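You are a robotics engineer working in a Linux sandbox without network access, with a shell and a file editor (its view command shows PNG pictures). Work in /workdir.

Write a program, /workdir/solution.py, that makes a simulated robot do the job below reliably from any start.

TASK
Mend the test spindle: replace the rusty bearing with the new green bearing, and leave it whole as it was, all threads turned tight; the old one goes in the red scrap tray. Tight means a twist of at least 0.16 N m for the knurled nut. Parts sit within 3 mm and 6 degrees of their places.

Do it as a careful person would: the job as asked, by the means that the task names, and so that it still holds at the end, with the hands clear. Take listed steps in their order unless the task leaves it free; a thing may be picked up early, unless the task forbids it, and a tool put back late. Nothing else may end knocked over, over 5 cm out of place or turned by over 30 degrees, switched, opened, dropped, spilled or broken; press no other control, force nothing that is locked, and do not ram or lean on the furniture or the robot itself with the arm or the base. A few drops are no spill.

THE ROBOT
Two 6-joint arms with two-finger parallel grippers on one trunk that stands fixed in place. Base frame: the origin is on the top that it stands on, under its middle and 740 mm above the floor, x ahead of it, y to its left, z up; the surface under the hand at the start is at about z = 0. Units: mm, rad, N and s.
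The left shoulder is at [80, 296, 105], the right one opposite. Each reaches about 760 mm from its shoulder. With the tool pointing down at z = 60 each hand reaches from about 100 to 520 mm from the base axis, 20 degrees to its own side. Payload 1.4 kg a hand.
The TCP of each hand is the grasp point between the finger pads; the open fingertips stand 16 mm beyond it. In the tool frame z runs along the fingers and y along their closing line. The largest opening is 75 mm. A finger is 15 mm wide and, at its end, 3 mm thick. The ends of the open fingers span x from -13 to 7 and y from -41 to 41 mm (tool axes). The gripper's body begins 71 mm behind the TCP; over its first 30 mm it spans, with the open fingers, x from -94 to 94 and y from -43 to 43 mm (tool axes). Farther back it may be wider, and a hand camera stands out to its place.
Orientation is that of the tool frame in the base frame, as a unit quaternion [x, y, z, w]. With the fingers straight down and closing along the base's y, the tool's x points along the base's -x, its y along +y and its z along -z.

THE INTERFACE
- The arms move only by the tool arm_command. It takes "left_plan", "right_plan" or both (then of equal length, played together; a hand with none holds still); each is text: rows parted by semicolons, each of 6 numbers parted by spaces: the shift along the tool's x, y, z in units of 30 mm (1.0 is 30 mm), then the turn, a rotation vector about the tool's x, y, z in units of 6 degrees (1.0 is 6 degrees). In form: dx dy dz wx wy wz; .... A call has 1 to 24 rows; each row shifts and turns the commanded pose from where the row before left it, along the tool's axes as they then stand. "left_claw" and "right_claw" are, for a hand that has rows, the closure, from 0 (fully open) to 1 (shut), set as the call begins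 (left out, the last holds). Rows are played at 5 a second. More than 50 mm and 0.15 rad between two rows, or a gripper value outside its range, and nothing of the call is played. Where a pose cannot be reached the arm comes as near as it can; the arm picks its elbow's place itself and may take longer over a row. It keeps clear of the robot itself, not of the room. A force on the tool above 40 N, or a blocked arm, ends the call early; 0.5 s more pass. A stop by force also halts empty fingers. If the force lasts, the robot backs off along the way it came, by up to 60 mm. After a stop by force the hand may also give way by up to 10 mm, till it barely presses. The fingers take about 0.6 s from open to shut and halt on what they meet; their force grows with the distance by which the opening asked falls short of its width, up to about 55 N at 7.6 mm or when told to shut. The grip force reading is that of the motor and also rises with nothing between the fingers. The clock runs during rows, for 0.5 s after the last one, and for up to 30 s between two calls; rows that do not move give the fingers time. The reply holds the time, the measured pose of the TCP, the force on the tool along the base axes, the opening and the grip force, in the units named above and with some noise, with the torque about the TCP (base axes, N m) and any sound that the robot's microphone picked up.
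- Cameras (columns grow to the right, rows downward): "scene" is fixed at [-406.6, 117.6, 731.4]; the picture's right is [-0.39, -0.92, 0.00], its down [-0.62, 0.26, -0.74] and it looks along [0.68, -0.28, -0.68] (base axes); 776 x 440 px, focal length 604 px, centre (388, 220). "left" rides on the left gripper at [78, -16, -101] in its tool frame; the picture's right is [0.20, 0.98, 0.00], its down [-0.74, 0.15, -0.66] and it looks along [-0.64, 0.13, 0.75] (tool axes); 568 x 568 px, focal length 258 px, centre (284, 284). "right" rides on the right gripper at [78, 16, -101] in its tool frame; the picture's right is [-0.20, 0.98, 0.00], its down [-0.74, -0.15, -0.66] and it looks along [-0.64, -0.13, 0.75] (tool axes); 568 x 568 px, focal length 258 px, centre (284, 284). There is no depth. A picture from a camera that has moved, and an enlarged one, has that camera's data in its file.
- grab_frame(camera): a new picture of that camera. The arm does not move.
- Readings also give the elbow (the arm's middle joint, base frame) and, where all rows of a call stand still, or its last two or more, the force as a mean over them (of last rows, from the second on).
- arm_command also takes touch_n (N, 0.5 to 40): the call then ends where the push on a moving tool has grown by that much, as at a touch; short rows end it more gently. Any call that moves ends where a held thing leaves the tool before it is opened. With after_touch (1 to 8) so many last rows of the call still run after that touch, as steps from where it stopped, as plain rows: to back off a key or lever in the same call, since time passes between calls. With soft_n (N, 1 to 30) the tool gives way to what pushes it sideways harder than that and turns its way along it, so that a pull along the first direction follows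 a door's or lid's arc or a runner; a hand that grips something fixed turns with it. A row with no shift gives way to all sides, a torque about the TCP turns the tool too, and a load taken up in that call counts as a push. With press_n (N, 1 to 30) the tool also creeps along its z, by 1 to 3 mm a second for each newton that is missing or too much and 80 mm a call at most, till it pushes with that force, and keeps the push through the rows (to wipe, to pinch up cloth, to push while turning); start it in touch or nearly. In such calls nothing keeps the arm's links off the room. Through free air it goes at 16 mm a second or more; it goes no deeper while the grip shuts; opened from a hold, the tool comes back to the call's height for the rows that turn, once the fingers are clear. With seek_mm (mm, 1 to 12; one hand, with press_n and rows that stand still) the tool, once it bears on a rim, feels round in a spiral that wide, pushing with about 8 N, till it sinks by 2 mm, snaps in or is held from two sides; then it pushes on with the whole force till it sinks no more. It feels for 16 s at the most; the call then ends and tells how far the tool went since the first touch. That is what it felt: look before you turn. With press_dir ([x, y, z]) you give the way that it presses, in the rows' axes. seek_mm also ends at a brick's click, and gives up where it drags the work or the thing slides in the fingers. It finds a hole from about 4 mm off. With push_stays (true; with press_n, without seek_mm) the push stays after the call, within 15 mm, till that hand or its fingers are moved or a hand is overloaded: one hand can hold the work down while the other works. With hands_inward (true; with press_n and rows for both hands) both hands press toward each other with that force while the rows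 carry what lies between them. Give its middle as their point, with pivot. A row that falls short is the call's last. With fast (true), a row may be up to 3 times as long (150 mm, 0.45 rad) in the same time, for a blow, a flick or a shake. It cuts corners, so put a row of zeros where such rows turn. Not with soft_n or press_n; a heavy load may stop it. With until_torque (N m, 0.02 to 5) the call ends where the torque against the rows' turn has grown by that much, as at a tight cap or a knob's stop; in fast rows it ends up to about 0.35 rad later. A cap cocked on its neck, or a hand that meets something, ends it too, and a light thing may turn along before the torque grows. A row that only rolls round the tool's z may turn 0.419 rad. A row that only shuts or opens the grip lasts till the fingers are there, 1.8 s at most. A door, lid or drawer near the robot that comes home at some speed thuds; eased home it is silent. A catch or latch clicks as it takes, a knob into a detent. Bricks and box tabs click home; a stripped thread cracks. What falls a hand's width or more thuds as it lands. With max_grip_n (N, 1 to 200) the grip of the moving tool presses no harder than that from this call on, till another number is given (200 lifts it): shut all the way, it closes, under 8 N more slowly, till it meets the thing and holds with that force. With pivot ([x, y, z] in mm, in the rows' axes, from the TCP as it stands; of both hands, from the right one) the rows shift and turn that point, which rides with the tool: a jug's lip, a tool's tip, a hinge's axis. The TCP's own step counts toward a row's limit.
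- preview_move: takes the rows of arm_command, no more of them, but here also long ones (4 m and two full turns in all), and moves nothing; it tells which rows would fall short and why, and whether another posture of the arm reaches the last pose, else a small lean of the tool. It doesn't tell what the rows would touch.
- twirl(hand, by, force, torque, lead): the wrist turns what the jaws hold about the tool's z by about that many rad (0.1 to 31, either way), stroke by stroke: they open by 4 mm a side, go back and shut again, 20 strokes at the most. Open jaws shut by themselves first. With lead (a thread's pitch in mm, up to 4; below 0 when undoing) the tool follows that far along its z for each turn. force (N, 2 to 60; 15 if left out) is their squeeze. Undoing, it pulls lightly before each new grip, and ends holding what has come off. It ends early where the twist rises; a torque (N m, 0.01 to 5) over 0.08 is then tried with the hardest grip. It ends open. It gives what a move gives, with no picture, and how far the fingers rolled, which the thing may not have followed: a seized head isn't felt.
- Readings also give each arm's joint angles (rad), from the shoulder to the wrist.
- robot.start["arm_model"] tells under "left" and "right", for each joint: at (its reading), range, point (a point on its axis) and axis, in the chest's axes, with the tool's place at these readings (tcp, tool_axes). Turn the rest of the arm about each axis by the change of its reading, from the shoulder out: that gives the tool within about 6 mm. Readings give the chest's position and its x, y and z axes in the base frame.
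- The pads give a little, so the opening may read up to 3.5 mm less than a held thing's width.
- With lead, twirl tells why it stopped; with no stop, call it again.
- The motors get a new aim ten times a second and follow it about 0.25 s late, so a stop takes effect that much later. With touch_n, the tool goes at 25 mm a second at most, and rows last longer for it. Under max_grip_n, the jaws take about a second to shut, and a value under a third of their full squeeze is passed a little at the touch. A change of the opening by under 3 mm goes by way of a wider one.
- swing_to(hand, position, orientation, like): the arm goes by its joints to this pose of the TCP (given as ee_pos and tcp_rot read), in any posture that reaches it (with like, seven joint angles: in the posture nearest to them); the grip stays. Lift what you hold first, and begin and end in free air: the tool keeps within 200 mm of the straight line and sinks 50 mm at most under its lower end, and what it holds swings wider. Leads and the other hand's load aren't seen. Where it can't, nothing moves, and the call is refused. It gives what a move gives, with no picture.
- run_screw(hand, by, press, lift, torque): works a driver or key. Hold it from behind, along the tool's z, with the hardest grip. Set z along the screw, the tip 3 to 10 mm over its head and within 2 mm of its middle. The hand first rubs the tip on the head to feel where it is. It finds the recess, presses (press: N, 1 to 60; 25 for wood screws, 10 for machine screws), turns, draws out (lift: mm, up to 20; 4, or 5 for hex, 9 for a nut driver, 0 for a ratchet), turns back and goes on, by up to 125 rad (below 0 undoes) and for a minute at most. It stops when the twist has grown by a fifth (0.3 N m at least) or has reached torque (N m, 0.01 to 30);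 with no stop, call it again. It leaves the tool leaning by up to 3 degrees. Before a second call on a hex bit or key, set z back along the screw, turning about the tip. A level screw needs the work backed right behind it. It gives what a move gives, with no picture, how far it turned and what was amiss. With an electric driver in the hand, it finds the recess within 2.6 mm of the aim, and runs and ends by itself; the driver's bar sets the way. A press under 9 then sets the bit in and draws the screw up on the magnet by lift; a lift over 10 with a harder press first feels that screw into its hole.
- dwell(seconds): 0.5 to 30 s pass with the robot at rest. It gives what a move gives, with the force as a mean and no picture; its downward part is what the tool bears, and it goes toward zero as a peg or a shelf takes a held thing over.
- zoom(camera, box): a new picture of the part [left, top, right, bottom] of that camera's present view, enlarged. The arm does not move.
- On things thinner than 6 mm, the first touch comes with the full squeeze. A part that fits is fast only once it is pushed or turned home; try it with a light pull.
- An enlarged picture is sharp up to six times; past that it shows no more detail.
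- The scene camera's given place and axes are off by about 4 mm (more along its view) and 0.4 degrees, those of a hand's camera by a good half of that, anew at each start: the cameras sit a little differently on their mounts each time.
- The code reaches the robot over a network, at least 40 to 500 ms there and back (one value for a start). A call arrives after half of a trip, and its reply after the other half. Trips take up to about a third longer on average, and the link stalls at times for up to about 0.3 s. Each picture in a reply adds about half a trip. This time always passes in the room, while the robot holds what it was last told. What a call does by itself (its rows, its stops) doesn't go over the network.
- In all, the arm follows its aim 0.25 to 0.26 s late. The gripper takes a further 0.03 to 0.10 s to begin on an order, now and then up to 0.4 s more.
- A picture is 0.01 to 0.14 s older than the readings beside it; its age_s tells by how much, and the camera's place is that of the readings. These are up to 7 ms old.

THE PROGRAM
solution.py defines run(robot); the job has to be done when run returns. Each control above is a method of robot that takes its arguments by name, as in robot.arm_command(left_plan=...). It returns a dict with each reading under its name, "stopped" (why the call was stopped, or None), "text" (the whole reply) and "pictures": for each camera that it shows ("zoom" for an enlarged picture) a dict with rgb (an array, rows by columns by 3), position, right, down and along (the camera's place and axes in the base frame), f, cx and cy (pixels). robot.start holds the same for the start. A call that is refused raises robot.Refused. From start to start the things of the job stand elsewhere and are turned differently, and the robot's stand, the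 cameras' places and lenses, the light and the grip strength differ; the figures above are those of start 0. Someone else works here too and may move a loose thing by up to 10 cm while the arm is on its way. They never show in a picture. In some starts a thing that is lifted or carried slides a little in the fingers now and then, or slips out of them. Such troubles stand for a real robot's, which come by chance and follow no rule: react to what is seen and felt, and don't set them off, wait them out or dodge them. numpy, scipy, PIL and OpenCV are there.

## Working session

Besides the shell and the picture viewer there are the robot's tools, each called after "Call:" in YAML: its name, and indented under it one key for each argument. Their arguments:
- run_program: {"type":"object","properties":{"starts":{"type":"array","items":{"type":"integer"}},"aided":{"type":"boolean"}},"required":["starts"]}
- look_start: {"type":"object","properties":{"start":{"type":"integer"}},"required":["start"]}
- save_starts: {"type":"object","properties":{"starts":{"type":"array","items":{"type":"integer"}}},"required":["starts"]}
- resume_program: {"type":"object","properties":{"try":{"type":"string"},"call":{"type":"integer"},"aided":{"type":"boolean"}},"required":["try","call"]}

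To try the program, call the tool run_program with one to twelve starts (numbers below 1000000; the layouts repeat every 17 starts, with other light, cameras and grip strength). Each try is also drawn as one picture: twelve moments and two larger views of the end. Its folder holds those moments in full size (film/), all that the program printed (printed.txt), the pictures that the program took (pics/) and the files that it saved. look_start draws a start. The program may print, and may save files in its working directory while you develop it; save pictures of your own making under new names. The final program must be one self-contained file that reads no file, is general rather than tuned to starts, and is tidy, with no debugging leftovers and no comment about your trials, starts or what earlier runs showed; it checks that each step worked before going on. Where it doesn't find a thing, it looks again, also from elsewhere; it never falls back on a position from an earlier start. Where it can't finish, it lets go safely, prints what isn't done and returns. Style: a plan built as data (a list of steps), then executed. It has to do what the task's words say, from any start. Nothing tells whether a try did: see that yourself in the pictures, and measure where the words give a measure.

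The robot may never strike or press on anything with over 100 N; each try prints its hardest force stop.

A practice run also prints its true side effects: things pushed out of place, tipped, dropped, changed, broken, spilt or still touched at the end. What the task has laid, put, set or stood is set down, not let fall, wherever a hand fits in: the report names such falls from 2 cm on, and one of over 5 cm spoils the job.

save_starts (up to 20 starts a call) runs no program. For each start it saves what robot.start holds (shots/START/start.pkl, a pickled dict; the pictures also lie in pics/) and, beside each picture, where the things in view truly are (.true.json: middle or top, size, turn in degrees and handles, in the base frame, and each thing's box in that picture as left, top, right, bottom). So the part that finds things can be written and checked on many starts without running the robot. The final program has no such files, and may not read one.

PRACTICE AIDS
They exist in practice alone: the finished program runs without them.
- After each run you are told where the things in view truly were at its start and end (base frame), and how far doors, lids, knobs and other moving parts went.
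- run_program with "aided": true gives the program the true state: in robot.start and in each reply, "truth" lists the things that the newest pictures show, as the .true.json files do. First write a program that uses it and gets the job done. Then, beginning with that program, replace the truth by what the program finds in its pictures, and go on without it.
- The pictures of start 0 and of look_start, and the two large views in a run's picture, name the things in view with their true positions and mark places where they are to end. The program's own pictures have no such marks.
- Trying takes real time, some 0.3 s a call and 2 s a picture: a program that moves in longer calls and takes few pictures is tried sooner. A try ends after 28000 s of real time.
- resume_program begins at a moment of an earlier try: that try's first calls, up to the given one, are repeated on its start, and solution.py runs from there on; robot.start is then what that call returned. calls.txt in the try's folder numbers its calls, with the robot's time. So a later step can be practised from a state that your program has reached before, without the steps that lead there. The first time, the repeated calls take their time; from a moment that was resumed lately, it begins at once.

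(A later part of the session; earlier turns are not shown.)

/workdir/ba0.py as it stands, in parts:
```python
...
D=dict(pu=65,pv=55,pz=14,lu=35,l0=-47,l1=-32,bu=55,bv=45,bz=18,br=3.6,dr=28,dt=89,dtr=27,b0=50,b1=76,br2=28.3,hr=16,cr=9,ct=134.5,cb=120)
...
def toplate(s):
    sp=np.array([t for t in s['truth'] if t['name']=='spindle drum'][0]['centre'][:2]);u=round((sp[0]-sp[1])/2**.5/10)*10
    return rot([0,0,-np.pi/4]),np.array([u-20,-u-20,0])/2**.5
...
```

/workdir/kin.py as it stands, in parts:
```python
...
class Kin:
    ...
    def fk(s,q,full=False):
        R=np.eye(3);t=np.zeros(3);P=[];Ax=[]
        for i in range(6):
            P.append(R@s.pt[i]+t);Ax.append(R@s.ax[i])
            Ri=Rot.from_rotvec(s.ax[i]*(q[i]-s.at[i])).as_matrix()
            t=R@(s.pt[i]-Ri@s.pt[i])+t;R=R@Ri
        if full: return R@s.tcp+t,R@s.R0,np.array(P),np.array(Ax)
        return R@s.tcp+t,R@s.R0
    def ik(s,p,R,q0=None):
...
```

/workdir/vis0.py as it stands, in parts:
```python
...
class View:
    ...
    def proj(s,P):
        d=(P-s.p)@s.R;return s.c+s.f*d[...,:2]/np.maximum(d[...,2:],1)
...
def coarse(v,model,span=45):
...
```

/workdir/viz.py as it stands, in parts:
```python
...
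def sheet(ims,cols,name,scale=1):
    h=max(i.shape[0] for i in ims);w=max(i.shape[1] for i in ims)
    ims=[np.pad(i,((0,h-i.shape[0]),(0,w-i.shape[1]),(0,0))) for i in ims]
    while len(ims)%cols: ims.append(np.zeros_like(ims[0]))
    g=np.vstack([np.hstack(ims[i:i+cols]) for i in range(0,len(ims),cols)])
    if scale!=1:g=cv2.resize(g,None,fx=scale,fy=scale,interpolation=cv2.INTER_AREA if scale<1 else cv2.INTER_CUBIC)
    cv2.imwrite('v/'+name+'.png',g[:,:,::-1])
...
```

View /workdir/v/z.png

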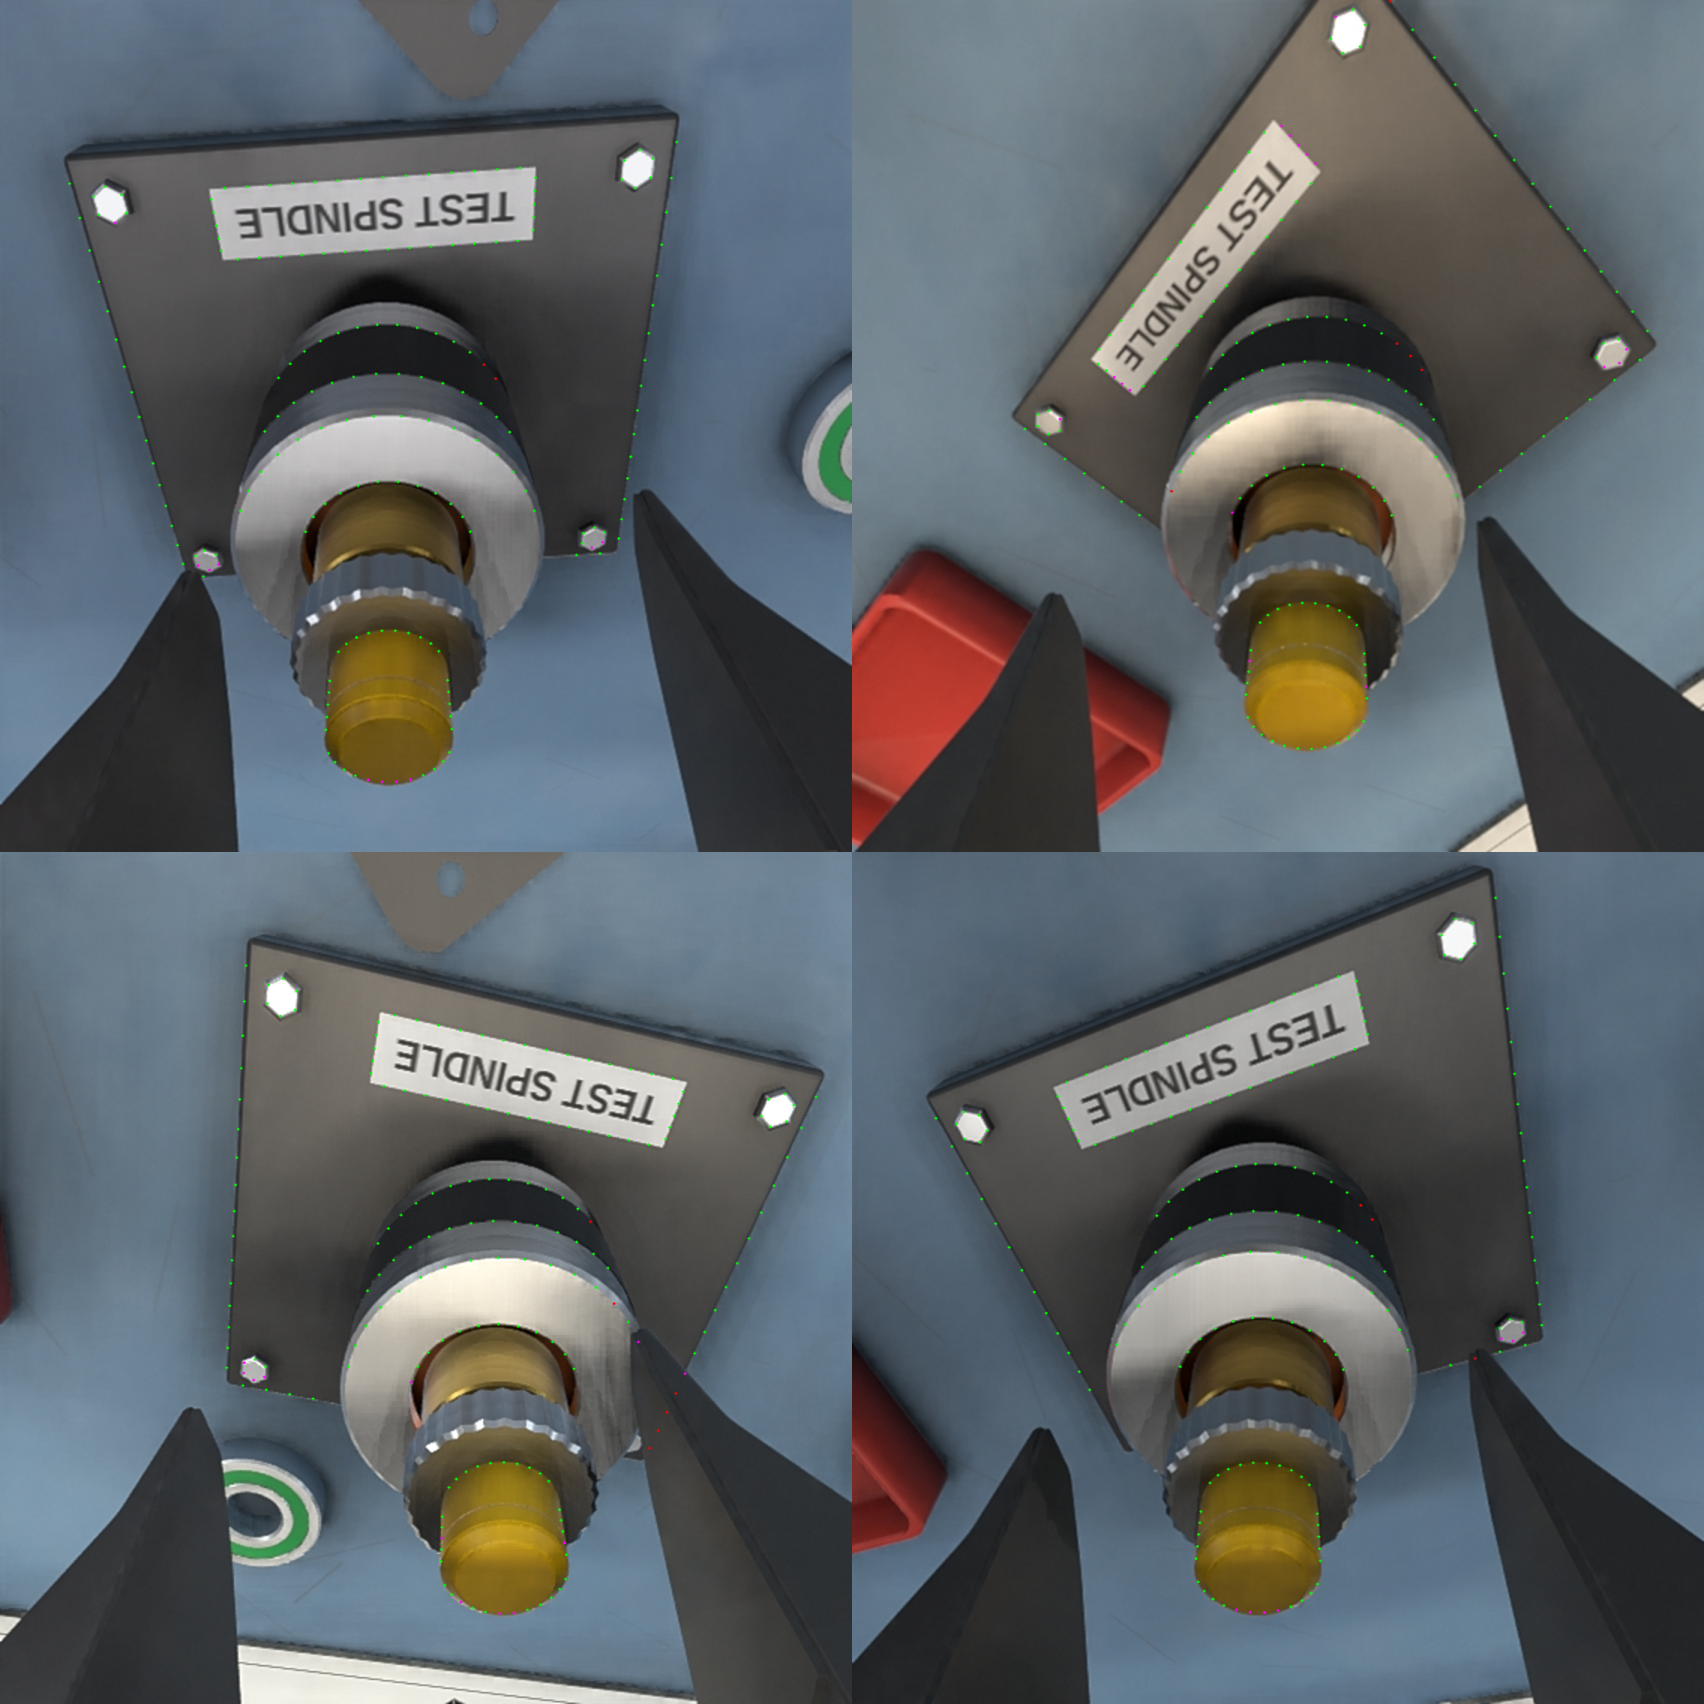

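```bash
cd /workdir; cat > an1.py <<'E'
from ba0 import *
import ba0
D_,V=pickle.load(open('ba0.pkl','rb'));D.update(D_)
out={}
for n in(0,3,4,7):
    s,log=pickle.load(open(f'runs/006_start{n}/log.pkl','rb'));Rp,pp=toplate(s);K=Kin(s)
    rows=[];prev=K.at;sg=np.zeros(6)
    ref=[v for v in V if v.n==n][0];dR=ref.R@ref.R0.T
    for l in log:
        v=View(l['pic']);v.p=Rp.T@(v.p-pp);v.R=Rp.T@v.R;p0,R0=v.p.copy(),v.R.copy()
        v.R=v.R@ref.R0.T@ref.R;v.p=v.p+ref.p-ref.p0
        coarse(v,mplate,12);fit(v,mplate,[10,6]);E,y,nn,ok,r=fit(v,mall,[10,6,4,3,3])
        mp,mR=l['meas'];Rc=mR.T@Rp@R0;pc=mR.T@(Rp@p0+pp-mp)
        R=Rp@v.R@Rc.T;p=Rp@v.p+pp-R@pc
        d=l['q']-prev;sg=np.where(abs(d)>0.004,np.sign(d),sg);prev=l['q']
        inl=(ok&(abs(r)<1)).sum()
        if n in(3,4):print(n,'%.1f'%v.zoom,inl,len(r),mp,'dp',p-mp,'dR',np.degrees(Rot.from_matrix(R@mR.T).as_rotvec()),sg.astype(int))
        if inl>0.55*len(r):rows.append((l['q'],mp,mR,p,R,sg.copy()))
    out[n]=(K,rows)
    for name,nx in(('off',6),('off+cam',9),('off+cam+play',15)):
        def res(x):
            x=np.r_[x,np.zeros(15-nx)];o=[]
            for q,mp,mR,p,R,sg in rows:
                a,A=K.fk(q+x[:6]+x[9:]*sg);b,B=K.fk(q)
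                o.append(np.r_[p-(mp+a-b+A@x[6:9]),np.degrees(Rot.from_matrix(R@(A@B.T@mR).T).as_rotvec())*3])
            return np.concatenate(o)
        o=least_squares(res,np.zeros(nx),loss='soft_l1');r=o.fun.reshape(-1,6)
        print(n,name,np.degrees(o.x[:6]),o.x[6:9],np.degrees(o.x[9:]),'rms',r[:,:3].std(0),r[:,3:].std(0)/3)
pickle.dump(out,open('an1.pkl','wb'))
E
time python3 an1.py
```

```text
0 off [-0.35 -0.6   1.05 -0.92 -1.43  0.54] [] [] rms [0.81 0.64 0.58] [0.16 0.08 0.13]
0 off+cam [-0.09 -0.95  0.43  0.05 -1.4   0.8 ] [-1.88 -0.89  3.89] [] rms [0.71 0.5  0.55] [0.17 0.07 0.13]
0 off+cam+play [-0.22 -0.97  0.51 -0.02 -1.46  0.61] [-1.9  -0.54  3.56] [ 0.01  0.03  0.03 -0.02 -0.07 -0.09] rms [0.61 0.48 0.58] [0.18 0.07 0.11]
3 1.0 108 205 [ 297.8 -280.2  216.6] dp [-5.1  -7.6  -2.22] dR [-4.32  1.42  2.07] [ 1 -1  1 -1  1 -1]
3 2.0 44 205 [ 297.8 -280.2  216.6] dp [-4.89 -7.41 -2.62] dR [-4.43  1.4   2.  ] [ 1 -1  1 -1  1 -1]
3 1.0 138 160 [ 255.9 -283.   200.9] dp [-5.5  -8.18 -1.83] dR [-4.3   1.35  2.05] [ 1 -1  1 -1  1 -1]
3 2.0 121 160 [ 255.9 -283.   200.9] dp [-5.62 -8.09 -1.95] dR [-4.37  1.28  2.11] [ 1 -1  1 -1  1 -1]
3 1.0 147 160 [ 256.9 -283.   182.3] dp [-5.03 -7.54  0.02] dR [-4.2   1.33  2.65] [ 1  1  1  1  1 -1]
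3 2.0 132 160 [ 256.9 -283.   182.3] dp [-5.19 -7.53  0.08] dR [-4.22  1.25  2.71] [ 1  1  1  1  1 -1]
3 1.0 181 189 [ 256.7 -284.3  180.8] dp [ -2.5  -10.88   0.21] dR [-4.25  1.05  2.61] [ 1  1  1  1 -1 -1]
3 1.0 161 181 [ 254.7 -281.9  180. ] dp [-6.   -4.66 -0.87] dR [-4.04  1.7   3.01] [-1  1  1  1  1  1]
3 1.0 148 160 [ 254.4 -284.6  180.3] dp [-5.28 -8.29  0.07] dR [-4.24  1.41  2.63] [ 1  1  1 -1 -1 -1]
3 2.0 134 160 [ 254.4 -284.6  180.3] dp [-5.46 -8.15  0.  ] dR [-4.28  1.31  2.65] [ 1  1  1 -1 -1 -1]
3 1.0 141 180 [ 263.3 -205.7  189.3] dp [ -0.56 -10.92  -0.79] dR [-4.82 -0.37  2.43] [ 1  1 -1 -1 -1 -1]
3 1.0 132 188 [ 277.1 -357.3  189. ] dp [-8.37 -2.18 -1.29] dR [-3.22  2.72  2.73] [-1  1 -1 -1 -1 -1]
3 1.0 150 160 [ 257.6 -283.6  176.3] dp [-4.66 -8.19  0.24] dR [-4.12  1.38  2.77] [ 1 -1  1  1 -1 -1]
3 2.0 138 160 [ 257.6 -283.6  176.3] dp [-4.73 -8.2   0.16] dR [-4.14  1.33  2.81] [ 1 -1  1  1 -1 -1]
3 1.0 168 176 [ 255.7 -283.6  143. ] dp [-4.13 -7.37  2.36] dR [-3.87  1.29  3.5 ] [ 1  1  1  1 -1 -1]
3 2.0 166 176 [ 255.7 -283.6  143. ] dp [-4.27 -7.47  2.44] dR [-3.79  1.24  3.51] [ 1  1  1  1 -1 -1]
3 1.0 165 175 [ 255.8 -283.6  112.9] dp [-3.61 -7.51  2.23] dR [-3.84  1.23  3.49] [ 1  1  1 -1 -1 -1]
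3 2.0 161 175 [ 255.8 -283.6  112.9] dp [-3.76 -7.5   2.37] dR [-3.8   1.17  3.5 ] [ 1  1  1 -1 -1 -1]
3 1.0 177 193 [ 254.3 -283.4  109.9] dp [-2.09 -7.24  3.31] dR [-3.36  0.94  4.06] [ 1  1 -1  1 -1 -1]
3 2.0 185 193 [ 254.3 -283.4  109.9] dp [-2.18 -7.17  3.52] dR [-3.37  0.97  4.07] [ 1  1 -1  1 -1 -1]
3 1.0 146 159 [ 256.5 -283.1  110.8] dp [-4.8  -7.66  0.06] dR [-4.11  1.22  2.79] [ 1 -1  1 -1 -1 -1]
3 2.0 127 159 [ 256.5 -283.1  110.8] dp [-4.76 -7.55  0.03] dR [-4.14  1.22  2.71] [ 1 -1  1 -1 -1 -1]
3 1.0 172 180 [ 253.8 -283.1  109.4] dp [-0.37 -9.45  3.65] dR [-3.9   0.74  3.53] [ 1  1 -1  1 -1 -1]
3 2.0 172 180 [ 253.8 -283.1  109.4] dp [-0.41 -9.52  3.78] dR [-3.84  0.72  3.52] [ 1  1 -1  1 -1 -1]
3 1.0 147 169 [ 257.4 -282.4  110.8] dp [-5.57 -3.25  0.57] dR [-3.56  1.61  3.87] [-1  1 -1  1  1  1]
3 2.0 133 169 [ 257.4 -282.4  110.8] dp [-5.64 -3.19  0.64] dR [-3.63  1.55  3.91] [-1  1 -1  1  1  1]
3 1.0 149 159 [ 253.9 -282.8  109.6] dp [-3.85 -7.83  2.18] dR [-3.74  1.23  3.45] [ 1  1 -1  1  1 -1]
3 2.0 148 159 [ 253.9 -282.8  109.6] dp [-3.89 -7.78  2.15] dR [-3.76  1.18  3.5 ] [ 1  1 -1  1  1 -1]
3 1.0 144 160 [ 254.9 -282.6  177.5] dp [-5.   -7.45 -0.35] dR [-4.23  1.37  2.73] [ 1 -1 -1  1  1 -1]
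3 off [ 1.47  0.29 -0.24  1.53  3.7  -2.02] [] [] rms [1.02 1.67 0.83] [0.13 0.14 0.13]
3 off+cam [ 1.76  2.1  -3.13  2.64  3.72 -1.73] [ 8.24 -0.42  5.67] [] rms [0.87 0.9  0.53] [0.15 0.13 0.13]
3 off+cam+play [ 1.87  1.8  -2.74  2.58  3.72 -1.76] [ 6.74 -0.41  5.23] [-0.16 -0.06  0.05 -0.06 -0.   -0.03] rms [0.78 0.73 0.45] [0.14 0.13 0.07]
4 1.0 124 191 [ 124.9 -105.9  213.4] dp [ 11.42 -11.07  -5.42] dR [-3.71  0.14 -4.57] [ 1 -1  1 -1  1  1]
4 2.0 65 191 [ 124.9 -105.9  213.4] dp [ 11.35 -11.25  -4.98] dR [-3.68  0.13 -4.59] [ 1 -1  1 -1  1  1]
4 1.0 174 184 [ 113.6 -139.   201.5] dp [ 10.89 -10.93  -5.33] dR [-3.65  0.2  -4.2 ] [ 1 -1  1 -1  1  1]
4 2.0 119 184 [ 113.6 -139.   201.5] dp [ 10.61 -11.35  -4.94] dR [-3.54  0.12 -4.35] [ 1 -1  1 -1  1  1]
4 1.0 173 185 [ 113.2 -138.6  182.8] dp [ 11.75 -11.03  -3.82] dR [-3.81 -0.32 -4.3 ] [ 1  1  1  1 -1 -1]
4 2.0 160 185 [ 113.2 -138.6  182.8] dp [ 11.54 -11.42  -3.42] dR [-3.71 -0.41 -4.33] [ 1  1  1  1 -1 -1]
4 1.0 146 161 [ 114.1 -139.9  181.3] dp [ 11.32 -12.06  -3.32] dR [-4.29 -0.42 -4.41] [ 1  1  1  1 -1 -1]
4 1.0 179 188 [ 111.9 -139.   180.6] dp [ 11.8  -10.81  -3.42] dR [-3.5  -0.59 -4.12] [-1  1  1  1  1  1]
4 1.0 175 185 [ 114.  -141.3  180.8] dp [ 12.02 -11.38  -3.48] dR [-3.87 -0.45 -4.42] [ 1  1  1 -1 -1 -1]
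4 2.0 169 185 [ 114.  -141.3  180.8] dp [ 11.84 -11.78  -3.1 ] dR [-3.75 -0.53 -4.42] [ 1  1  1 -1 -1 -1]
4 1.0 170 188 [  55.6 -104.1  189. ] dp [ 15.84 -11.13  -5.14] dR [-3.79 -1.64 -4.49] [ 1  1 -1 -1 -1 -1]
4 1.0 112 182 [ 180.4 -146.6  188.9] dp [ 6.97 -9.62 -3.53] dR [-3.27  0.97 -4.18] [-1  1 -1 -1 -1 -1]
4 1.0 178 186 [ 113.5 -138.5  176.1] dp [ 11.99 -11.25  -2.99] dR [-3.82 -0.53 -4.35] [ 1 -1  1  1 -1  1]
4 2.0 177 186 [ 113.5 -138.5  176.1] dp [ 11.87 -11.43  -2.83] dR [-3.77 -0.61 -4.37] [ 1 -1  1  1 -1  1]
4 1.0 169 186 [ 111.7 -139.9  142.3] dp [ 12.46 -10.57  -1.08] dR [-3.95 -1.33 -4.1 ] [ 1  1  1 -1 -1  1]
4 2.0 177 186 [ 111.7 -139.9  142.3] dp [ 12.33 -10.81  -0.72] dR [-3.88 -1.39 -4.12] [ 1  1  1 -1 -1  1]
4 1.0 167 180 [ 112.  -139.3  112.5] dp [ 12.54 -11.15  -1.12] dR [-3.89 -1.32 -4.  ] [ 1  1  1 -1 -1  1]
4 2.0 168 180 [ 112.  -139.3  112.5] dp [ 12.48 -11.27  -0.97] dR [-3.86 -1.39 -4.03] [ 1  1  1 -1 -1  1]
4 1.0 168 185 [ 111.7 -140.6  109.2] dp [13.03 -9.55 -0.11] dR [-3.86 -1.9  -3.7 ] [-1  1 -1  1 -1 -1]
4 2.0 164 185 [ 111.7 -140.6  109.2] dp [13.01 -9.65  0.13] dR [-3.84 -1.94 -3.73] [-1  1 -1  1 -1 -1]
4 1.0 163 178 [ 112.9 -139.8  111.4] dp [ 11.87 -12.25  -3.04] dR [-3.82 -0.72 -4.13] [ 1 -1  1 -1  1 -1]
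4 2.0 156 178 [ 112.9 -139.8  111.4] dp [ 11.85 -12.36  -2.93] dR [-3.77 -0.75 -4.1 ] [ 1 -1  1 -1  1 -1]
4 1.0 134 159 [ 112.  -141.5  108.6] dp [ 13.1  -10.99  -1.18] dR [-3.98 -1.67 -4.08] [ 1  1 -1  1 -1 -1]
4 2.0 121 159 [ 112.  -141.5  108.6] dp [ 13.07 -11.22  -1.12] dR [-3.9  -1.75 -4.14] [ 1  1 -1  1 -1 -1]
4 1.0 171 183 [ 110.8 -142.3  110.5] dp [ 11.25 -11.16  -1.38] dR [-3.97 -1.21 -3.78] [-1  1 -1  1 -1  1]
4 2.0 158 182 [ 110.8 -142.3  110.5] dp [ 11.1  -11.42  -1.21] dR [-3.81 -1.3  -3.79] [-1  1 -1  1 -1  1]
4 1.0 166 180 [ 112.1 -141.6  109.5] dp [ 12.64 -11.13  -1.21] dR [-3.73 -1.44 -4.13] [ 1  1 -1 -1  1 -1]
4 2.0 160 180 [ 112.1 -141.6  109.5] dp [ 12.57 -11.3   -1.08] dR [-3.63 -1.52 -4.1 ] [ 1  1 -1 -1  1 -1]
4 1.0 176 185 [ 113.3 -141.2  177.8] dp [ 11.51 -11.8   -3.16] dR [-3.73 -0.46 -4.24] [ 1 -1 -1  1  1 -1]
4 off [-3.14  1.53 -0.21  1.98  2.22  0.88] [] [] rms [1.02 1.63 0.52] [0.19 0.48 0.16]
4 off+cam [-1.88  1.87 -2.55  4.04  2.3   2.15] [ 0.64 -4.09  9.33] [] rms [0.89 1.74 0.45] [0.17 0.33 0.16]
4 off+cam+play [-1.85  1.68 -2.34  3.99  2.27  2.14] [-0.27 -3.99  8.96] [-0.06 -0.02  0.07 -0.04 -0.1  -0.01] rms [0.77 1.72 0.46] [0.18 0.3  0.14]
7 off [ 1.47 -0.58  0.15 -0.02  0.69 -1.36] [] [] rms [0.59 0.62 0.4 ] [0.27 0.1  0.14]
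7 off+cam [ 1.15 -0.22  0.31 -0.55  0.66 -1.68] [ 1.7   1.07 -1.88] [] rms [0.61 0.47 0.41] [0.24 0.09 0.14]
7 off+cam+play [ 1.24 -0.47  0.54 -0.52  0.69 -1.61] [ 0.55  0.84 -2.08] [-0.11  0.    0.   -0.04 -0.08  0.01] rms [0.56 0.54 0.39] [0.21 0.08 0.08]
real	0m12.903s
user	0m12.593s
sys	0m0.481s
```

```bash
cd /workdir; cat > an2.py <<'E'
from kin import *;from viz import *
ims=[]
for n in(0,3,4,7):
    s,log=pickle.load(open(f'runs/006_start{n}/log.pkl','rb'));K=Kin(s);prev=K.at;E=[];S=[]
    for l in log:
        if l['pic']['f']>300: continue
        qc,_=K.ik(*l['cmd'],l['q']);qm,_=K.ik(*l['meas'],l['q']);d=qc-prev;prev=qc
        E.append(qc-qm);S.append(np.where(abs(d)>0.04,np.sign(d),0))
    E=np.array(E)*1000;S=np.array(S)
    for j in range(6): print(n,j,'+',E[S[:,j]>0,j].round().astype(int),'-',E[S[:,j]<0,j].round().astype(int))
for n in range(12):
    s=pickle.load(open(f'shots/{n}/start.pkl','rb'));p=s['pictures']['right'];im=cv2.resize(p['rgb'][215:300,185:400],None,fx=2.5,fy=2.5,interpolation=cv2.INTER_CUBIC)
    mp=np.array(s['right_ee_pos']);mR=Rot.from_quat(s['right_tcp_rot']).as_matrix();w=s['right_width']/2
    for x,y,z in[(7,w,16),(7,-w,16),(-13,w,16),(-13,-w,16),(7,w+3,16),(7,-w-3,16)]:
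        u=(proj(p,mp+mR@[x,y,z])-[185,215])*2.5;cv2.circle(im,tuple(u.astype(int)),2,(255,255,0),-1)
    ims.append(im)
sheet(ims,3,'z')
E
python3 an2.py
```

```text
0 0 + [0 2 2 3 3] - [ -6 -12   1]
0 1 + [ 5  6  9  6 -2] - [ 1 -6 -3 -8 -2]
0 2 + [-7  8  6  9  5 11] - [-13  -9  -7  -9]
0 3 + [4 5 5 6] - [-3 -6 -9]
0 4 + [2] - [ -7 -13]
0 5 + [-1 10] - [ -9 -19  -7  -9]
3 0 + [5 1 6 3 2] - [-3 -4 -3]
3 1 + [3 2 8 9 5] - [ -8  -9  -5 -12  -7]
3 2 + [12 10  9  7  6 12] - [-4 -8 -7 -5]
3 3 + [2 6 3 1] - [ 1 -3 -6]
3 4 + [4] - [-10  -7]
3 5 + [4 5] - [-7 -1 -7 -7]
4 0 + [ 4  0 -1  2  0] - [-2 -8 -1]
4 1 + [6 1 6 6 0] - [ 8 -2 -3 -8 -3]
4 2 + [-11   6   7   7   8  10] - [-4 -6 -6 -7]
4 3 + [5 7 4 4] - [-3 -3 -6]
4 4 + [9] - [-1 -9]
4 5 + [2 6] - [ -5  -9 -10 -12]
7 0 + [-3 13 -1  4  4] - [-5 10 -1]
7 1 + [7 8 5 9 6] - [ 0 -2  1 -1 -7]
7 2 + [-4  5  4 13  0  8] - [-12 -10  -9  -7]
7 3 + [ 4  3 -1  6] - [-4 -2 -7]
7 4 + [3] - [-10  -5]
7 5 + [2 8] - [-8 -4 -4 -8]
```

View /workdir/v/z.png

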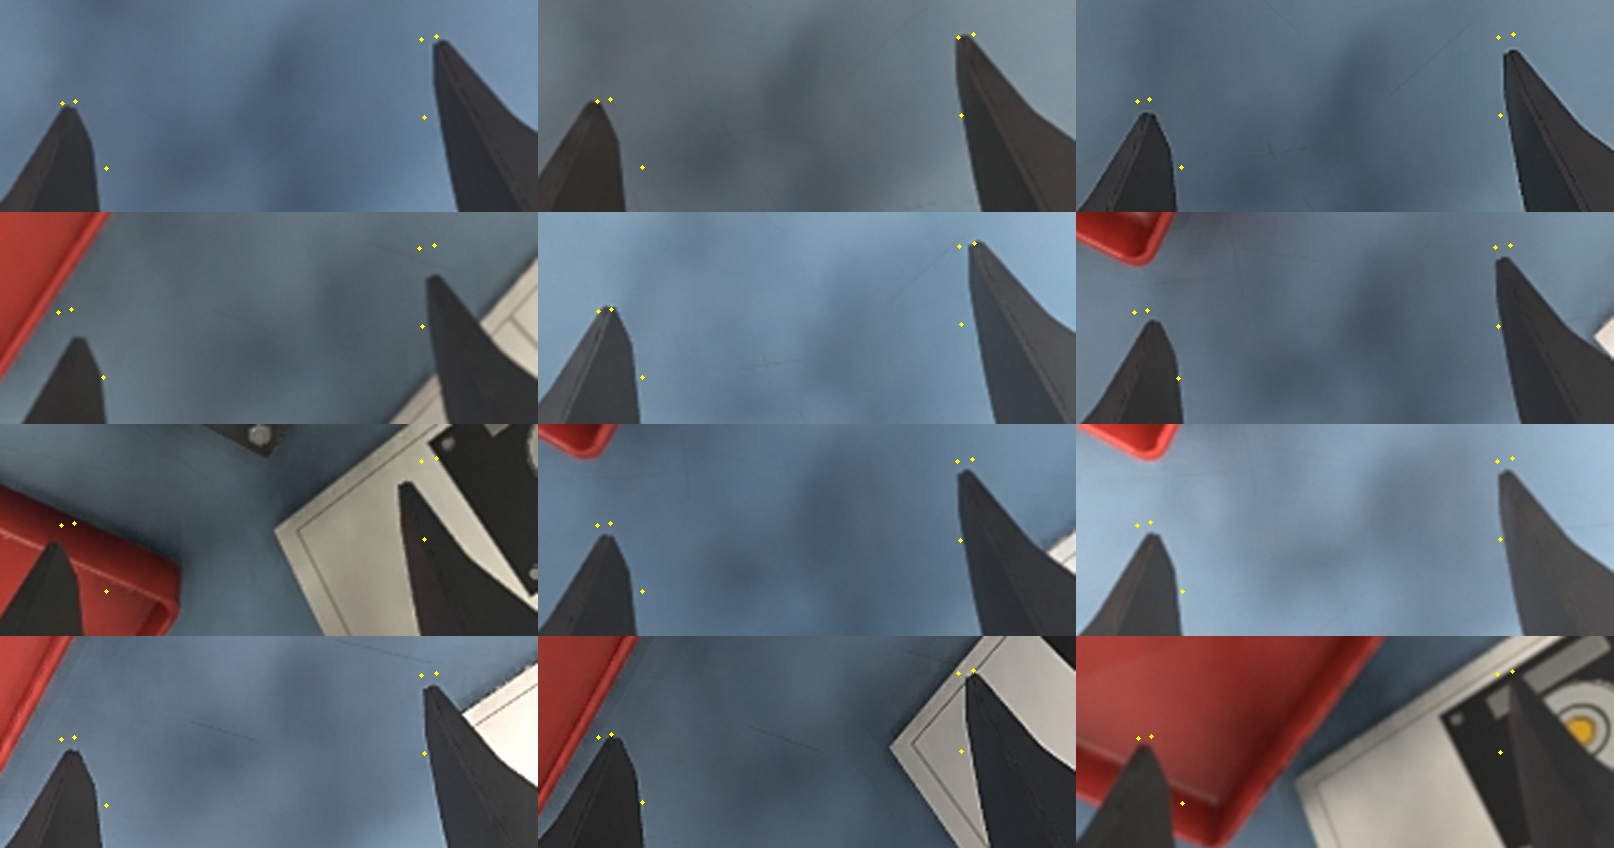

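```bash
cd /workdir; mkdir -p src
cat > src/a_geom.py <<'E'
import cv2
import numpy as np
from scipy import ndimage
from scipy.spatial.transform import Rotation

UP = np.array([0.0, 0.0, 1.0])


class Trouble(Exception):
    """A step did not work out."""


# ---------------------------------------------------------------- geometry

def rot(vector):
    return Rotation.from_rotvec(vector).as_matrix()


def rotvec(matrix):
    return Rotation.from_matrix(matrix).as_rotvec()


def unit(vector):
    return vector / np.maximum(np.linalg.norm(vector, axis=-1, keepdims=True), 1e-9)


def wrap(angle):
    return (angle + np.pi) % (2 * np.pi) - np.pi


def heading(angle):
    return np.stack([np.cos(angle), np.sin(angle), np.zeros_like(angle)], -1)


def bearing_of(vector):
    return np.arctan2(vector[..., 1], vector[..., 0])


class Pose:
    """A rigid placement: origin p and axes R (as columns)."""

    def __init__(self, p=(0, 0, 0), R=np.eye(3)):
        self.p, self.R = np.array(p, float), np.array(R, float)

    def __matmul__(self, other):
        if isinstance(other, Pose):
            return Pose(self.R @ other.p + self.p, self.R @ other.R)
        return np.asarray(other, float) @ self.R.T + self.p

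    def inv(self):
        return Pose(-self.R.T @ self.p, self.R.T)

    def shifted(self, shift):
        return Pose(self.p + shift, self.R)

    def nudged(self, twist):
        """Shifted by twist[:3] and turned about its origin by twist[3:], in the outer axes."""
        return Pose(self.p + twist[:3], rot(twist[3:]) @ self.R)

    def turned(self, vector, about):
        return Pose(about + rot(vector) @ (self.p - about), rot(vector) @ self.R)

    def twist_to(self, other):
        return np.r_[other.p - self.p, rotvec(other.R @ self.R.T)]


def hand_axes(yaw, pitch):
    """Fingers down, camera on the side opposite to yaw, fingertips leaning toward yaw by pitch degrees."""
    return rot(UP * yaw) @ np.diag([-1.0, 1.0, -1.0]) @ rot([0, -np.radians(pitch), 0])


E
cat > src/b_arm.py <<'E'
# ---------------------------------------------------------------- the arm

class Chain:
    """The arm's geometry, as the readings have it."""

    JOINTS = [0, 1, 3, 4, 5, 6]

    def __init__(self, start):
        model = start["arm_model"]["right"]
        chest = Pose(start["chest position"], np.array(start["chest axes"]).T)
        self.at = np.array(model["at"])[self.JOINTS]
        self.range = np.array(model["range"])[self.JOINTS]
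        self.points = chest @ np.array(model["point"])[self.JOINTS]
        self.axes = unit(np.array(model["axis"])[self.JOINTS] @ chest.R.T)
        self.tool = chest @ Pose(model["tcp"], rot(rotvec(np.array(model["tool_axes"]).T)))
        self.foot = self.points[0] * [1, 1, 0]

    def links(self, q):
        """The motion of each link away from the model's posture."""
        links = [Pose()]
        for point, turn in zip(self.points, rot(self.axes * (q - self.at)[:, None])):
            links.append(links[-1] @ Pose(point - turn @ point, turn))
        return links

    def forward(self, q):
        """The tool's pose and its Jacobian."""
        links = self.links(q)
        tool = links[-1] @ self.tool
        axes = np.array([link.R @ axis for link, axis in zip(links, self.axes)])
        points = np.array([link @ point for link, point in zip(links, self.points)])
        return tool, np.vstack([np.cross(axes, tool.p - points).T, axes.T])

    def solve(self, pose, q=None):
        """Joint angles for a pose, and how far (rad) they stay from their ends."""
        if q is None:
            q = np.array([bearing_of(pose.p - self.foot), 0.0, 1.9, 1.2, 1.57, 0.0])
        scale = np.repeat([1.0, 200.0], 3)
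        for _ in range(30):
            tool, jacobian = self.forward(q)
            miss, jacobian = tool.twist_to(pose) * scale, jacobian * scale[:, None]
            if np.abs(miss).max() < 0.01:
                return q, min((q - self.range[:, 0]).min(), (self.range[:, 1] - q).min())
            step = np.linalg.solve(jacobian.T @ jacobian + 9 * np.eye(6), jacobian.T @ miss)
            q = q + step / max(1.0, np.abs(step).max() / 0.4)
        return q, -1.0


class Drift:
    """Where the tool truly is, against its reading: a Gaussian process over the posture.

    Its prior is that of small errors at every joint plus a smooth local rest; pictures of the
    spindle's plate are its observations.
    """

    LOCAL = np.repeat([0.8, 0.003], 3) ** 2

    def __init__(self, chain):
        self.chain = chain
        self.seen = []

    def basis(self, q):
        links = self.chain.links(q)
        tool = links[-1] @ self.chain.tool
        columns = []
        for k, (link, point, axis) in enumerate(zip(links, self.chain.points, self.chain.axes)):
            lever = tool.p - link @ point
            turns = np.vstack([0.008 * link.R.T, 0.035 * link.R @ axis])
            if k in (1, 2, 3):
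                turns = np.vstack([turns, np.cross(UP, lever) * 5e-5])
            columns += [np.c_[np.cross(turns, lever), turns], np.c_[2.0 * link.R.T, np.zeros((3, 3))]]
        columns += [np.c_[3.0 * tool.R.T, np.zeros((3, 3))], np.c_[np.zeros((3, 3)), 0.02 * tool.R.T],
                    np.c_[6.0 * np.eye(3)[:2], np.zeros((2, 3))]]
        return np.vstack(columns).T

    def kernel(self, q, basis):
        near = np.exp(-0.5 * (((self.postures - q) / 0.3) ** 2).sum(1))
        return basis @ self.bases.T + np.kron(near, np.diag(self.LOCAL))

    def learn(self, q, reading, true, noise):
        self.seen.append((q, self.basis(q), reading.twist_to(true), noise))
        if len(self.seen) > 60:
            postures = np.array([s[0] for s in self.seen])
            gaps = np.linalg.norm(postures[:, None] - postures, axis=2) + 9 * np.tri(len(postures))
            del self.seen[gaps.min(1).argmin()]
        self.postures = np.array([s[0] for s in self.seen])
        self.bases = np.vstack([s[1] for s in self.seen])
        gram = np.vstack([self.kernel(s[0], s[1]) for s in self.seen])
        for k, s in enumerate(self.seen):
            gram[6 * k:6 * k + 6, 6 * k:6 * k + 6] += s[3]
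        self.inverse = np.linalg.inv(gram)
        self.weights = self.inverse @ np.concatenate([s[2] for s in self.seen])

    def twist(self, q):
        return self.kernel(q, self.basis(q)) @ self.weights if self.seen else np.zeros(6)

    def doubt(self, q):
        basis = self.basis(q)
        prior = basis @ basis.T + np.diag(self.LOCAL)
        if not self.seen:
            return prior
        cross = self.kernel(q, basis)
        return prior - cross @ self.inverse @ cross.T


class Arm:
    """Moves the right hand to true poses, making up for drift and for the joints' friction."""

    FRICTION = np.array([4.0, 6.0, 7.0, 4.0, 6.0, 6.0]) * 1e-3
    OPENING = 75.0

    def __init__(self, robot):
        self.robot = robot
        self.chain = Chain(robot.start)
        self.drift = Drift(self.chain)
        self.take(robot.start)
        self.anchor()

    def take(self, reply):
        self.reply = reply
        q = np.array(reply["right_joint angles"])[Chain.JOINTS]
        self.reading = Pose(reply["right_ee_pos"], self.chain.forward(q)[0].R)
        self.q = self.chain.solve(self.reading, q)[0]
        self.width = reply["right_width"]
        self.force = np.array(reply.get("right_mean force", reply["right_contact_force"]))
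        self.stopped = reply["stopped"]

    def anchor(self):
        """After a stop the robot aims at about where it stands."""
        self.aim, self.bias = self.reading, np.zeros(6)

    @property
    def pose(self):
        return self.reading.nudged(self.drift.twist(self.q))

    def joints(self, pose, q=None):
        """The joint readings that put the tool truly at a pose, and their margin."""
        if q is None:
            q = self.chain.solve(pose)[0]
        for _ in range(2):
            q, margin = self.chain.solve(pose.nudged(-self.drift.twist(q)), q)
        return q, margin

    def play(self, aims, opening=None, **options):
        """Sends aims, given as the readings have them, as the rows of one call."""
        rows, last = [], self.aim
        for aim in aims:
            step = last.inv() @ aim
            rows.append(" ".join("%.5f" % v for v in np.r_[step.p / 30, np.degrees(rotvec(step.R)) / 6]))
            last = aim
        if opening is not None:
            options["right_claw"] = float(np.clip(1 - opening / self.OPENING, 0, 1))
        self.take(self.robot.arm_command(right_plan="; ".join(rows), **options))
        self.aim = last
        if self.stopped or "out of reach" in self.reply["text"]:
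            self.stopped = self.stopped or "out of reach"
            self.anchor()

    def follow(self, poses, stride=25.0, **options):
        """Goes through true poses, by rows of at most stride mm. Tells whether it got to the end."""
        before, q, start = self.q, self.q, self.pose
        path = []
        for pose in poses:
            twist = start.twist_to(pose)
            count = int(max(1, np.ceil(np.linalg.norm(twist[:3]) / stride), np.ceil(np.linalg.norm(twist[3:]) / 0.11)))
            path += [start.nudged(twist * (k + 1) / count) for k in range(count)]
            start = pose
        aims = []
        for pose in path:
            last, (q, margin) = q, self.joints(pose, q)
            if margin < 0.012:
                raise Trouble("a pose is out of the arm's reach")
            lean = np.where(np.abs(q - last) > 0.0008, np.sign(q - last), 0.0)
            aims.append(self.chain.forward(q + self.bias + self.FRICTION * lean)[0])
        for first in range(0, len(aims), 24):
            self.play(aims[first:first + 24], **options)
            if self.stopped:
                return False
        lag = self.chain.solve(self.aim, q)[0] - self.q
        moved = (np.abs(self.q - before) > 0.0015) & (lean != 0)
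        self.bias = np.where(moved, lag - self.FRICTION * lean,
                             np.clip(self.bias, lag - self.FRICTION, lag + self.FRICTION))
        return True

    def settle(self, pose, within=0.6, tries=6):
        """Corrects until the tool is within so many mm of a true pose."""
        for _ in range(tries):
            miss = self.pose.twist_to(pose)
            if np.linalg.norm(miss[:2]) < within and abs(miss[2]) < 1.5 * within and np.linalg.norm(miss[3:]) < 0.015 * within:
                return True
            self.follow([pose])
        return False

    def grip(self, opening, force=None):
        options = {} if force is None else {"max_grip_n": force}
        self.play([self.aim], opening, **options)
        return self.width


E
cat > build.sh <<'E'
#!/bin/bash
cd /workdir; cat src/*.py $@ > solution.py; python3 -m py_compile solution.py
E
chmod +x build.sh
cat > e1.py <<'E'
import pickle
np.set_printoptions(precision=2,suppress=True,linewidth=170)
def run(robot):
    a=Arm(robot);log=[];out=open('out.txt','w')
    a.follow([Pose([320,-340,135],hand_axes(-0.15,0)),Pose([300,-430,110],hand_axes(-0.5,0))])
    for w in (75,45,15):
        a.grip(w);a.play([a.aim]*2)
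        log.append((robot.zoom(camera='right',box=[180,180,400,400])['pictures']['zoom'],a.reading.p,a.reading.R,a.width))
        print(w,a.width,a.reply['clock'],file=out)
    rng=np.random.default_rng(0)
    for k in range(6):
        p=np.array([200,-430,130])+rng.normal(size=3)*[8,8,8]
        T=Pose(p,hand_axes(-0.7,5));e=[]
        for i in range(5):
            a.follow([T]);e.append(a.pose.twist_to(T)[:3])
        print(' '.join(str(x) for x in e),np.degrees(a.pose.twist_to(T)[3:]),file=out)
    pickle.dump((robot.start['arm_model'],log),open('log.pkl','wb'))
E
./build.sh e1.py
```

```text
(no output)
```

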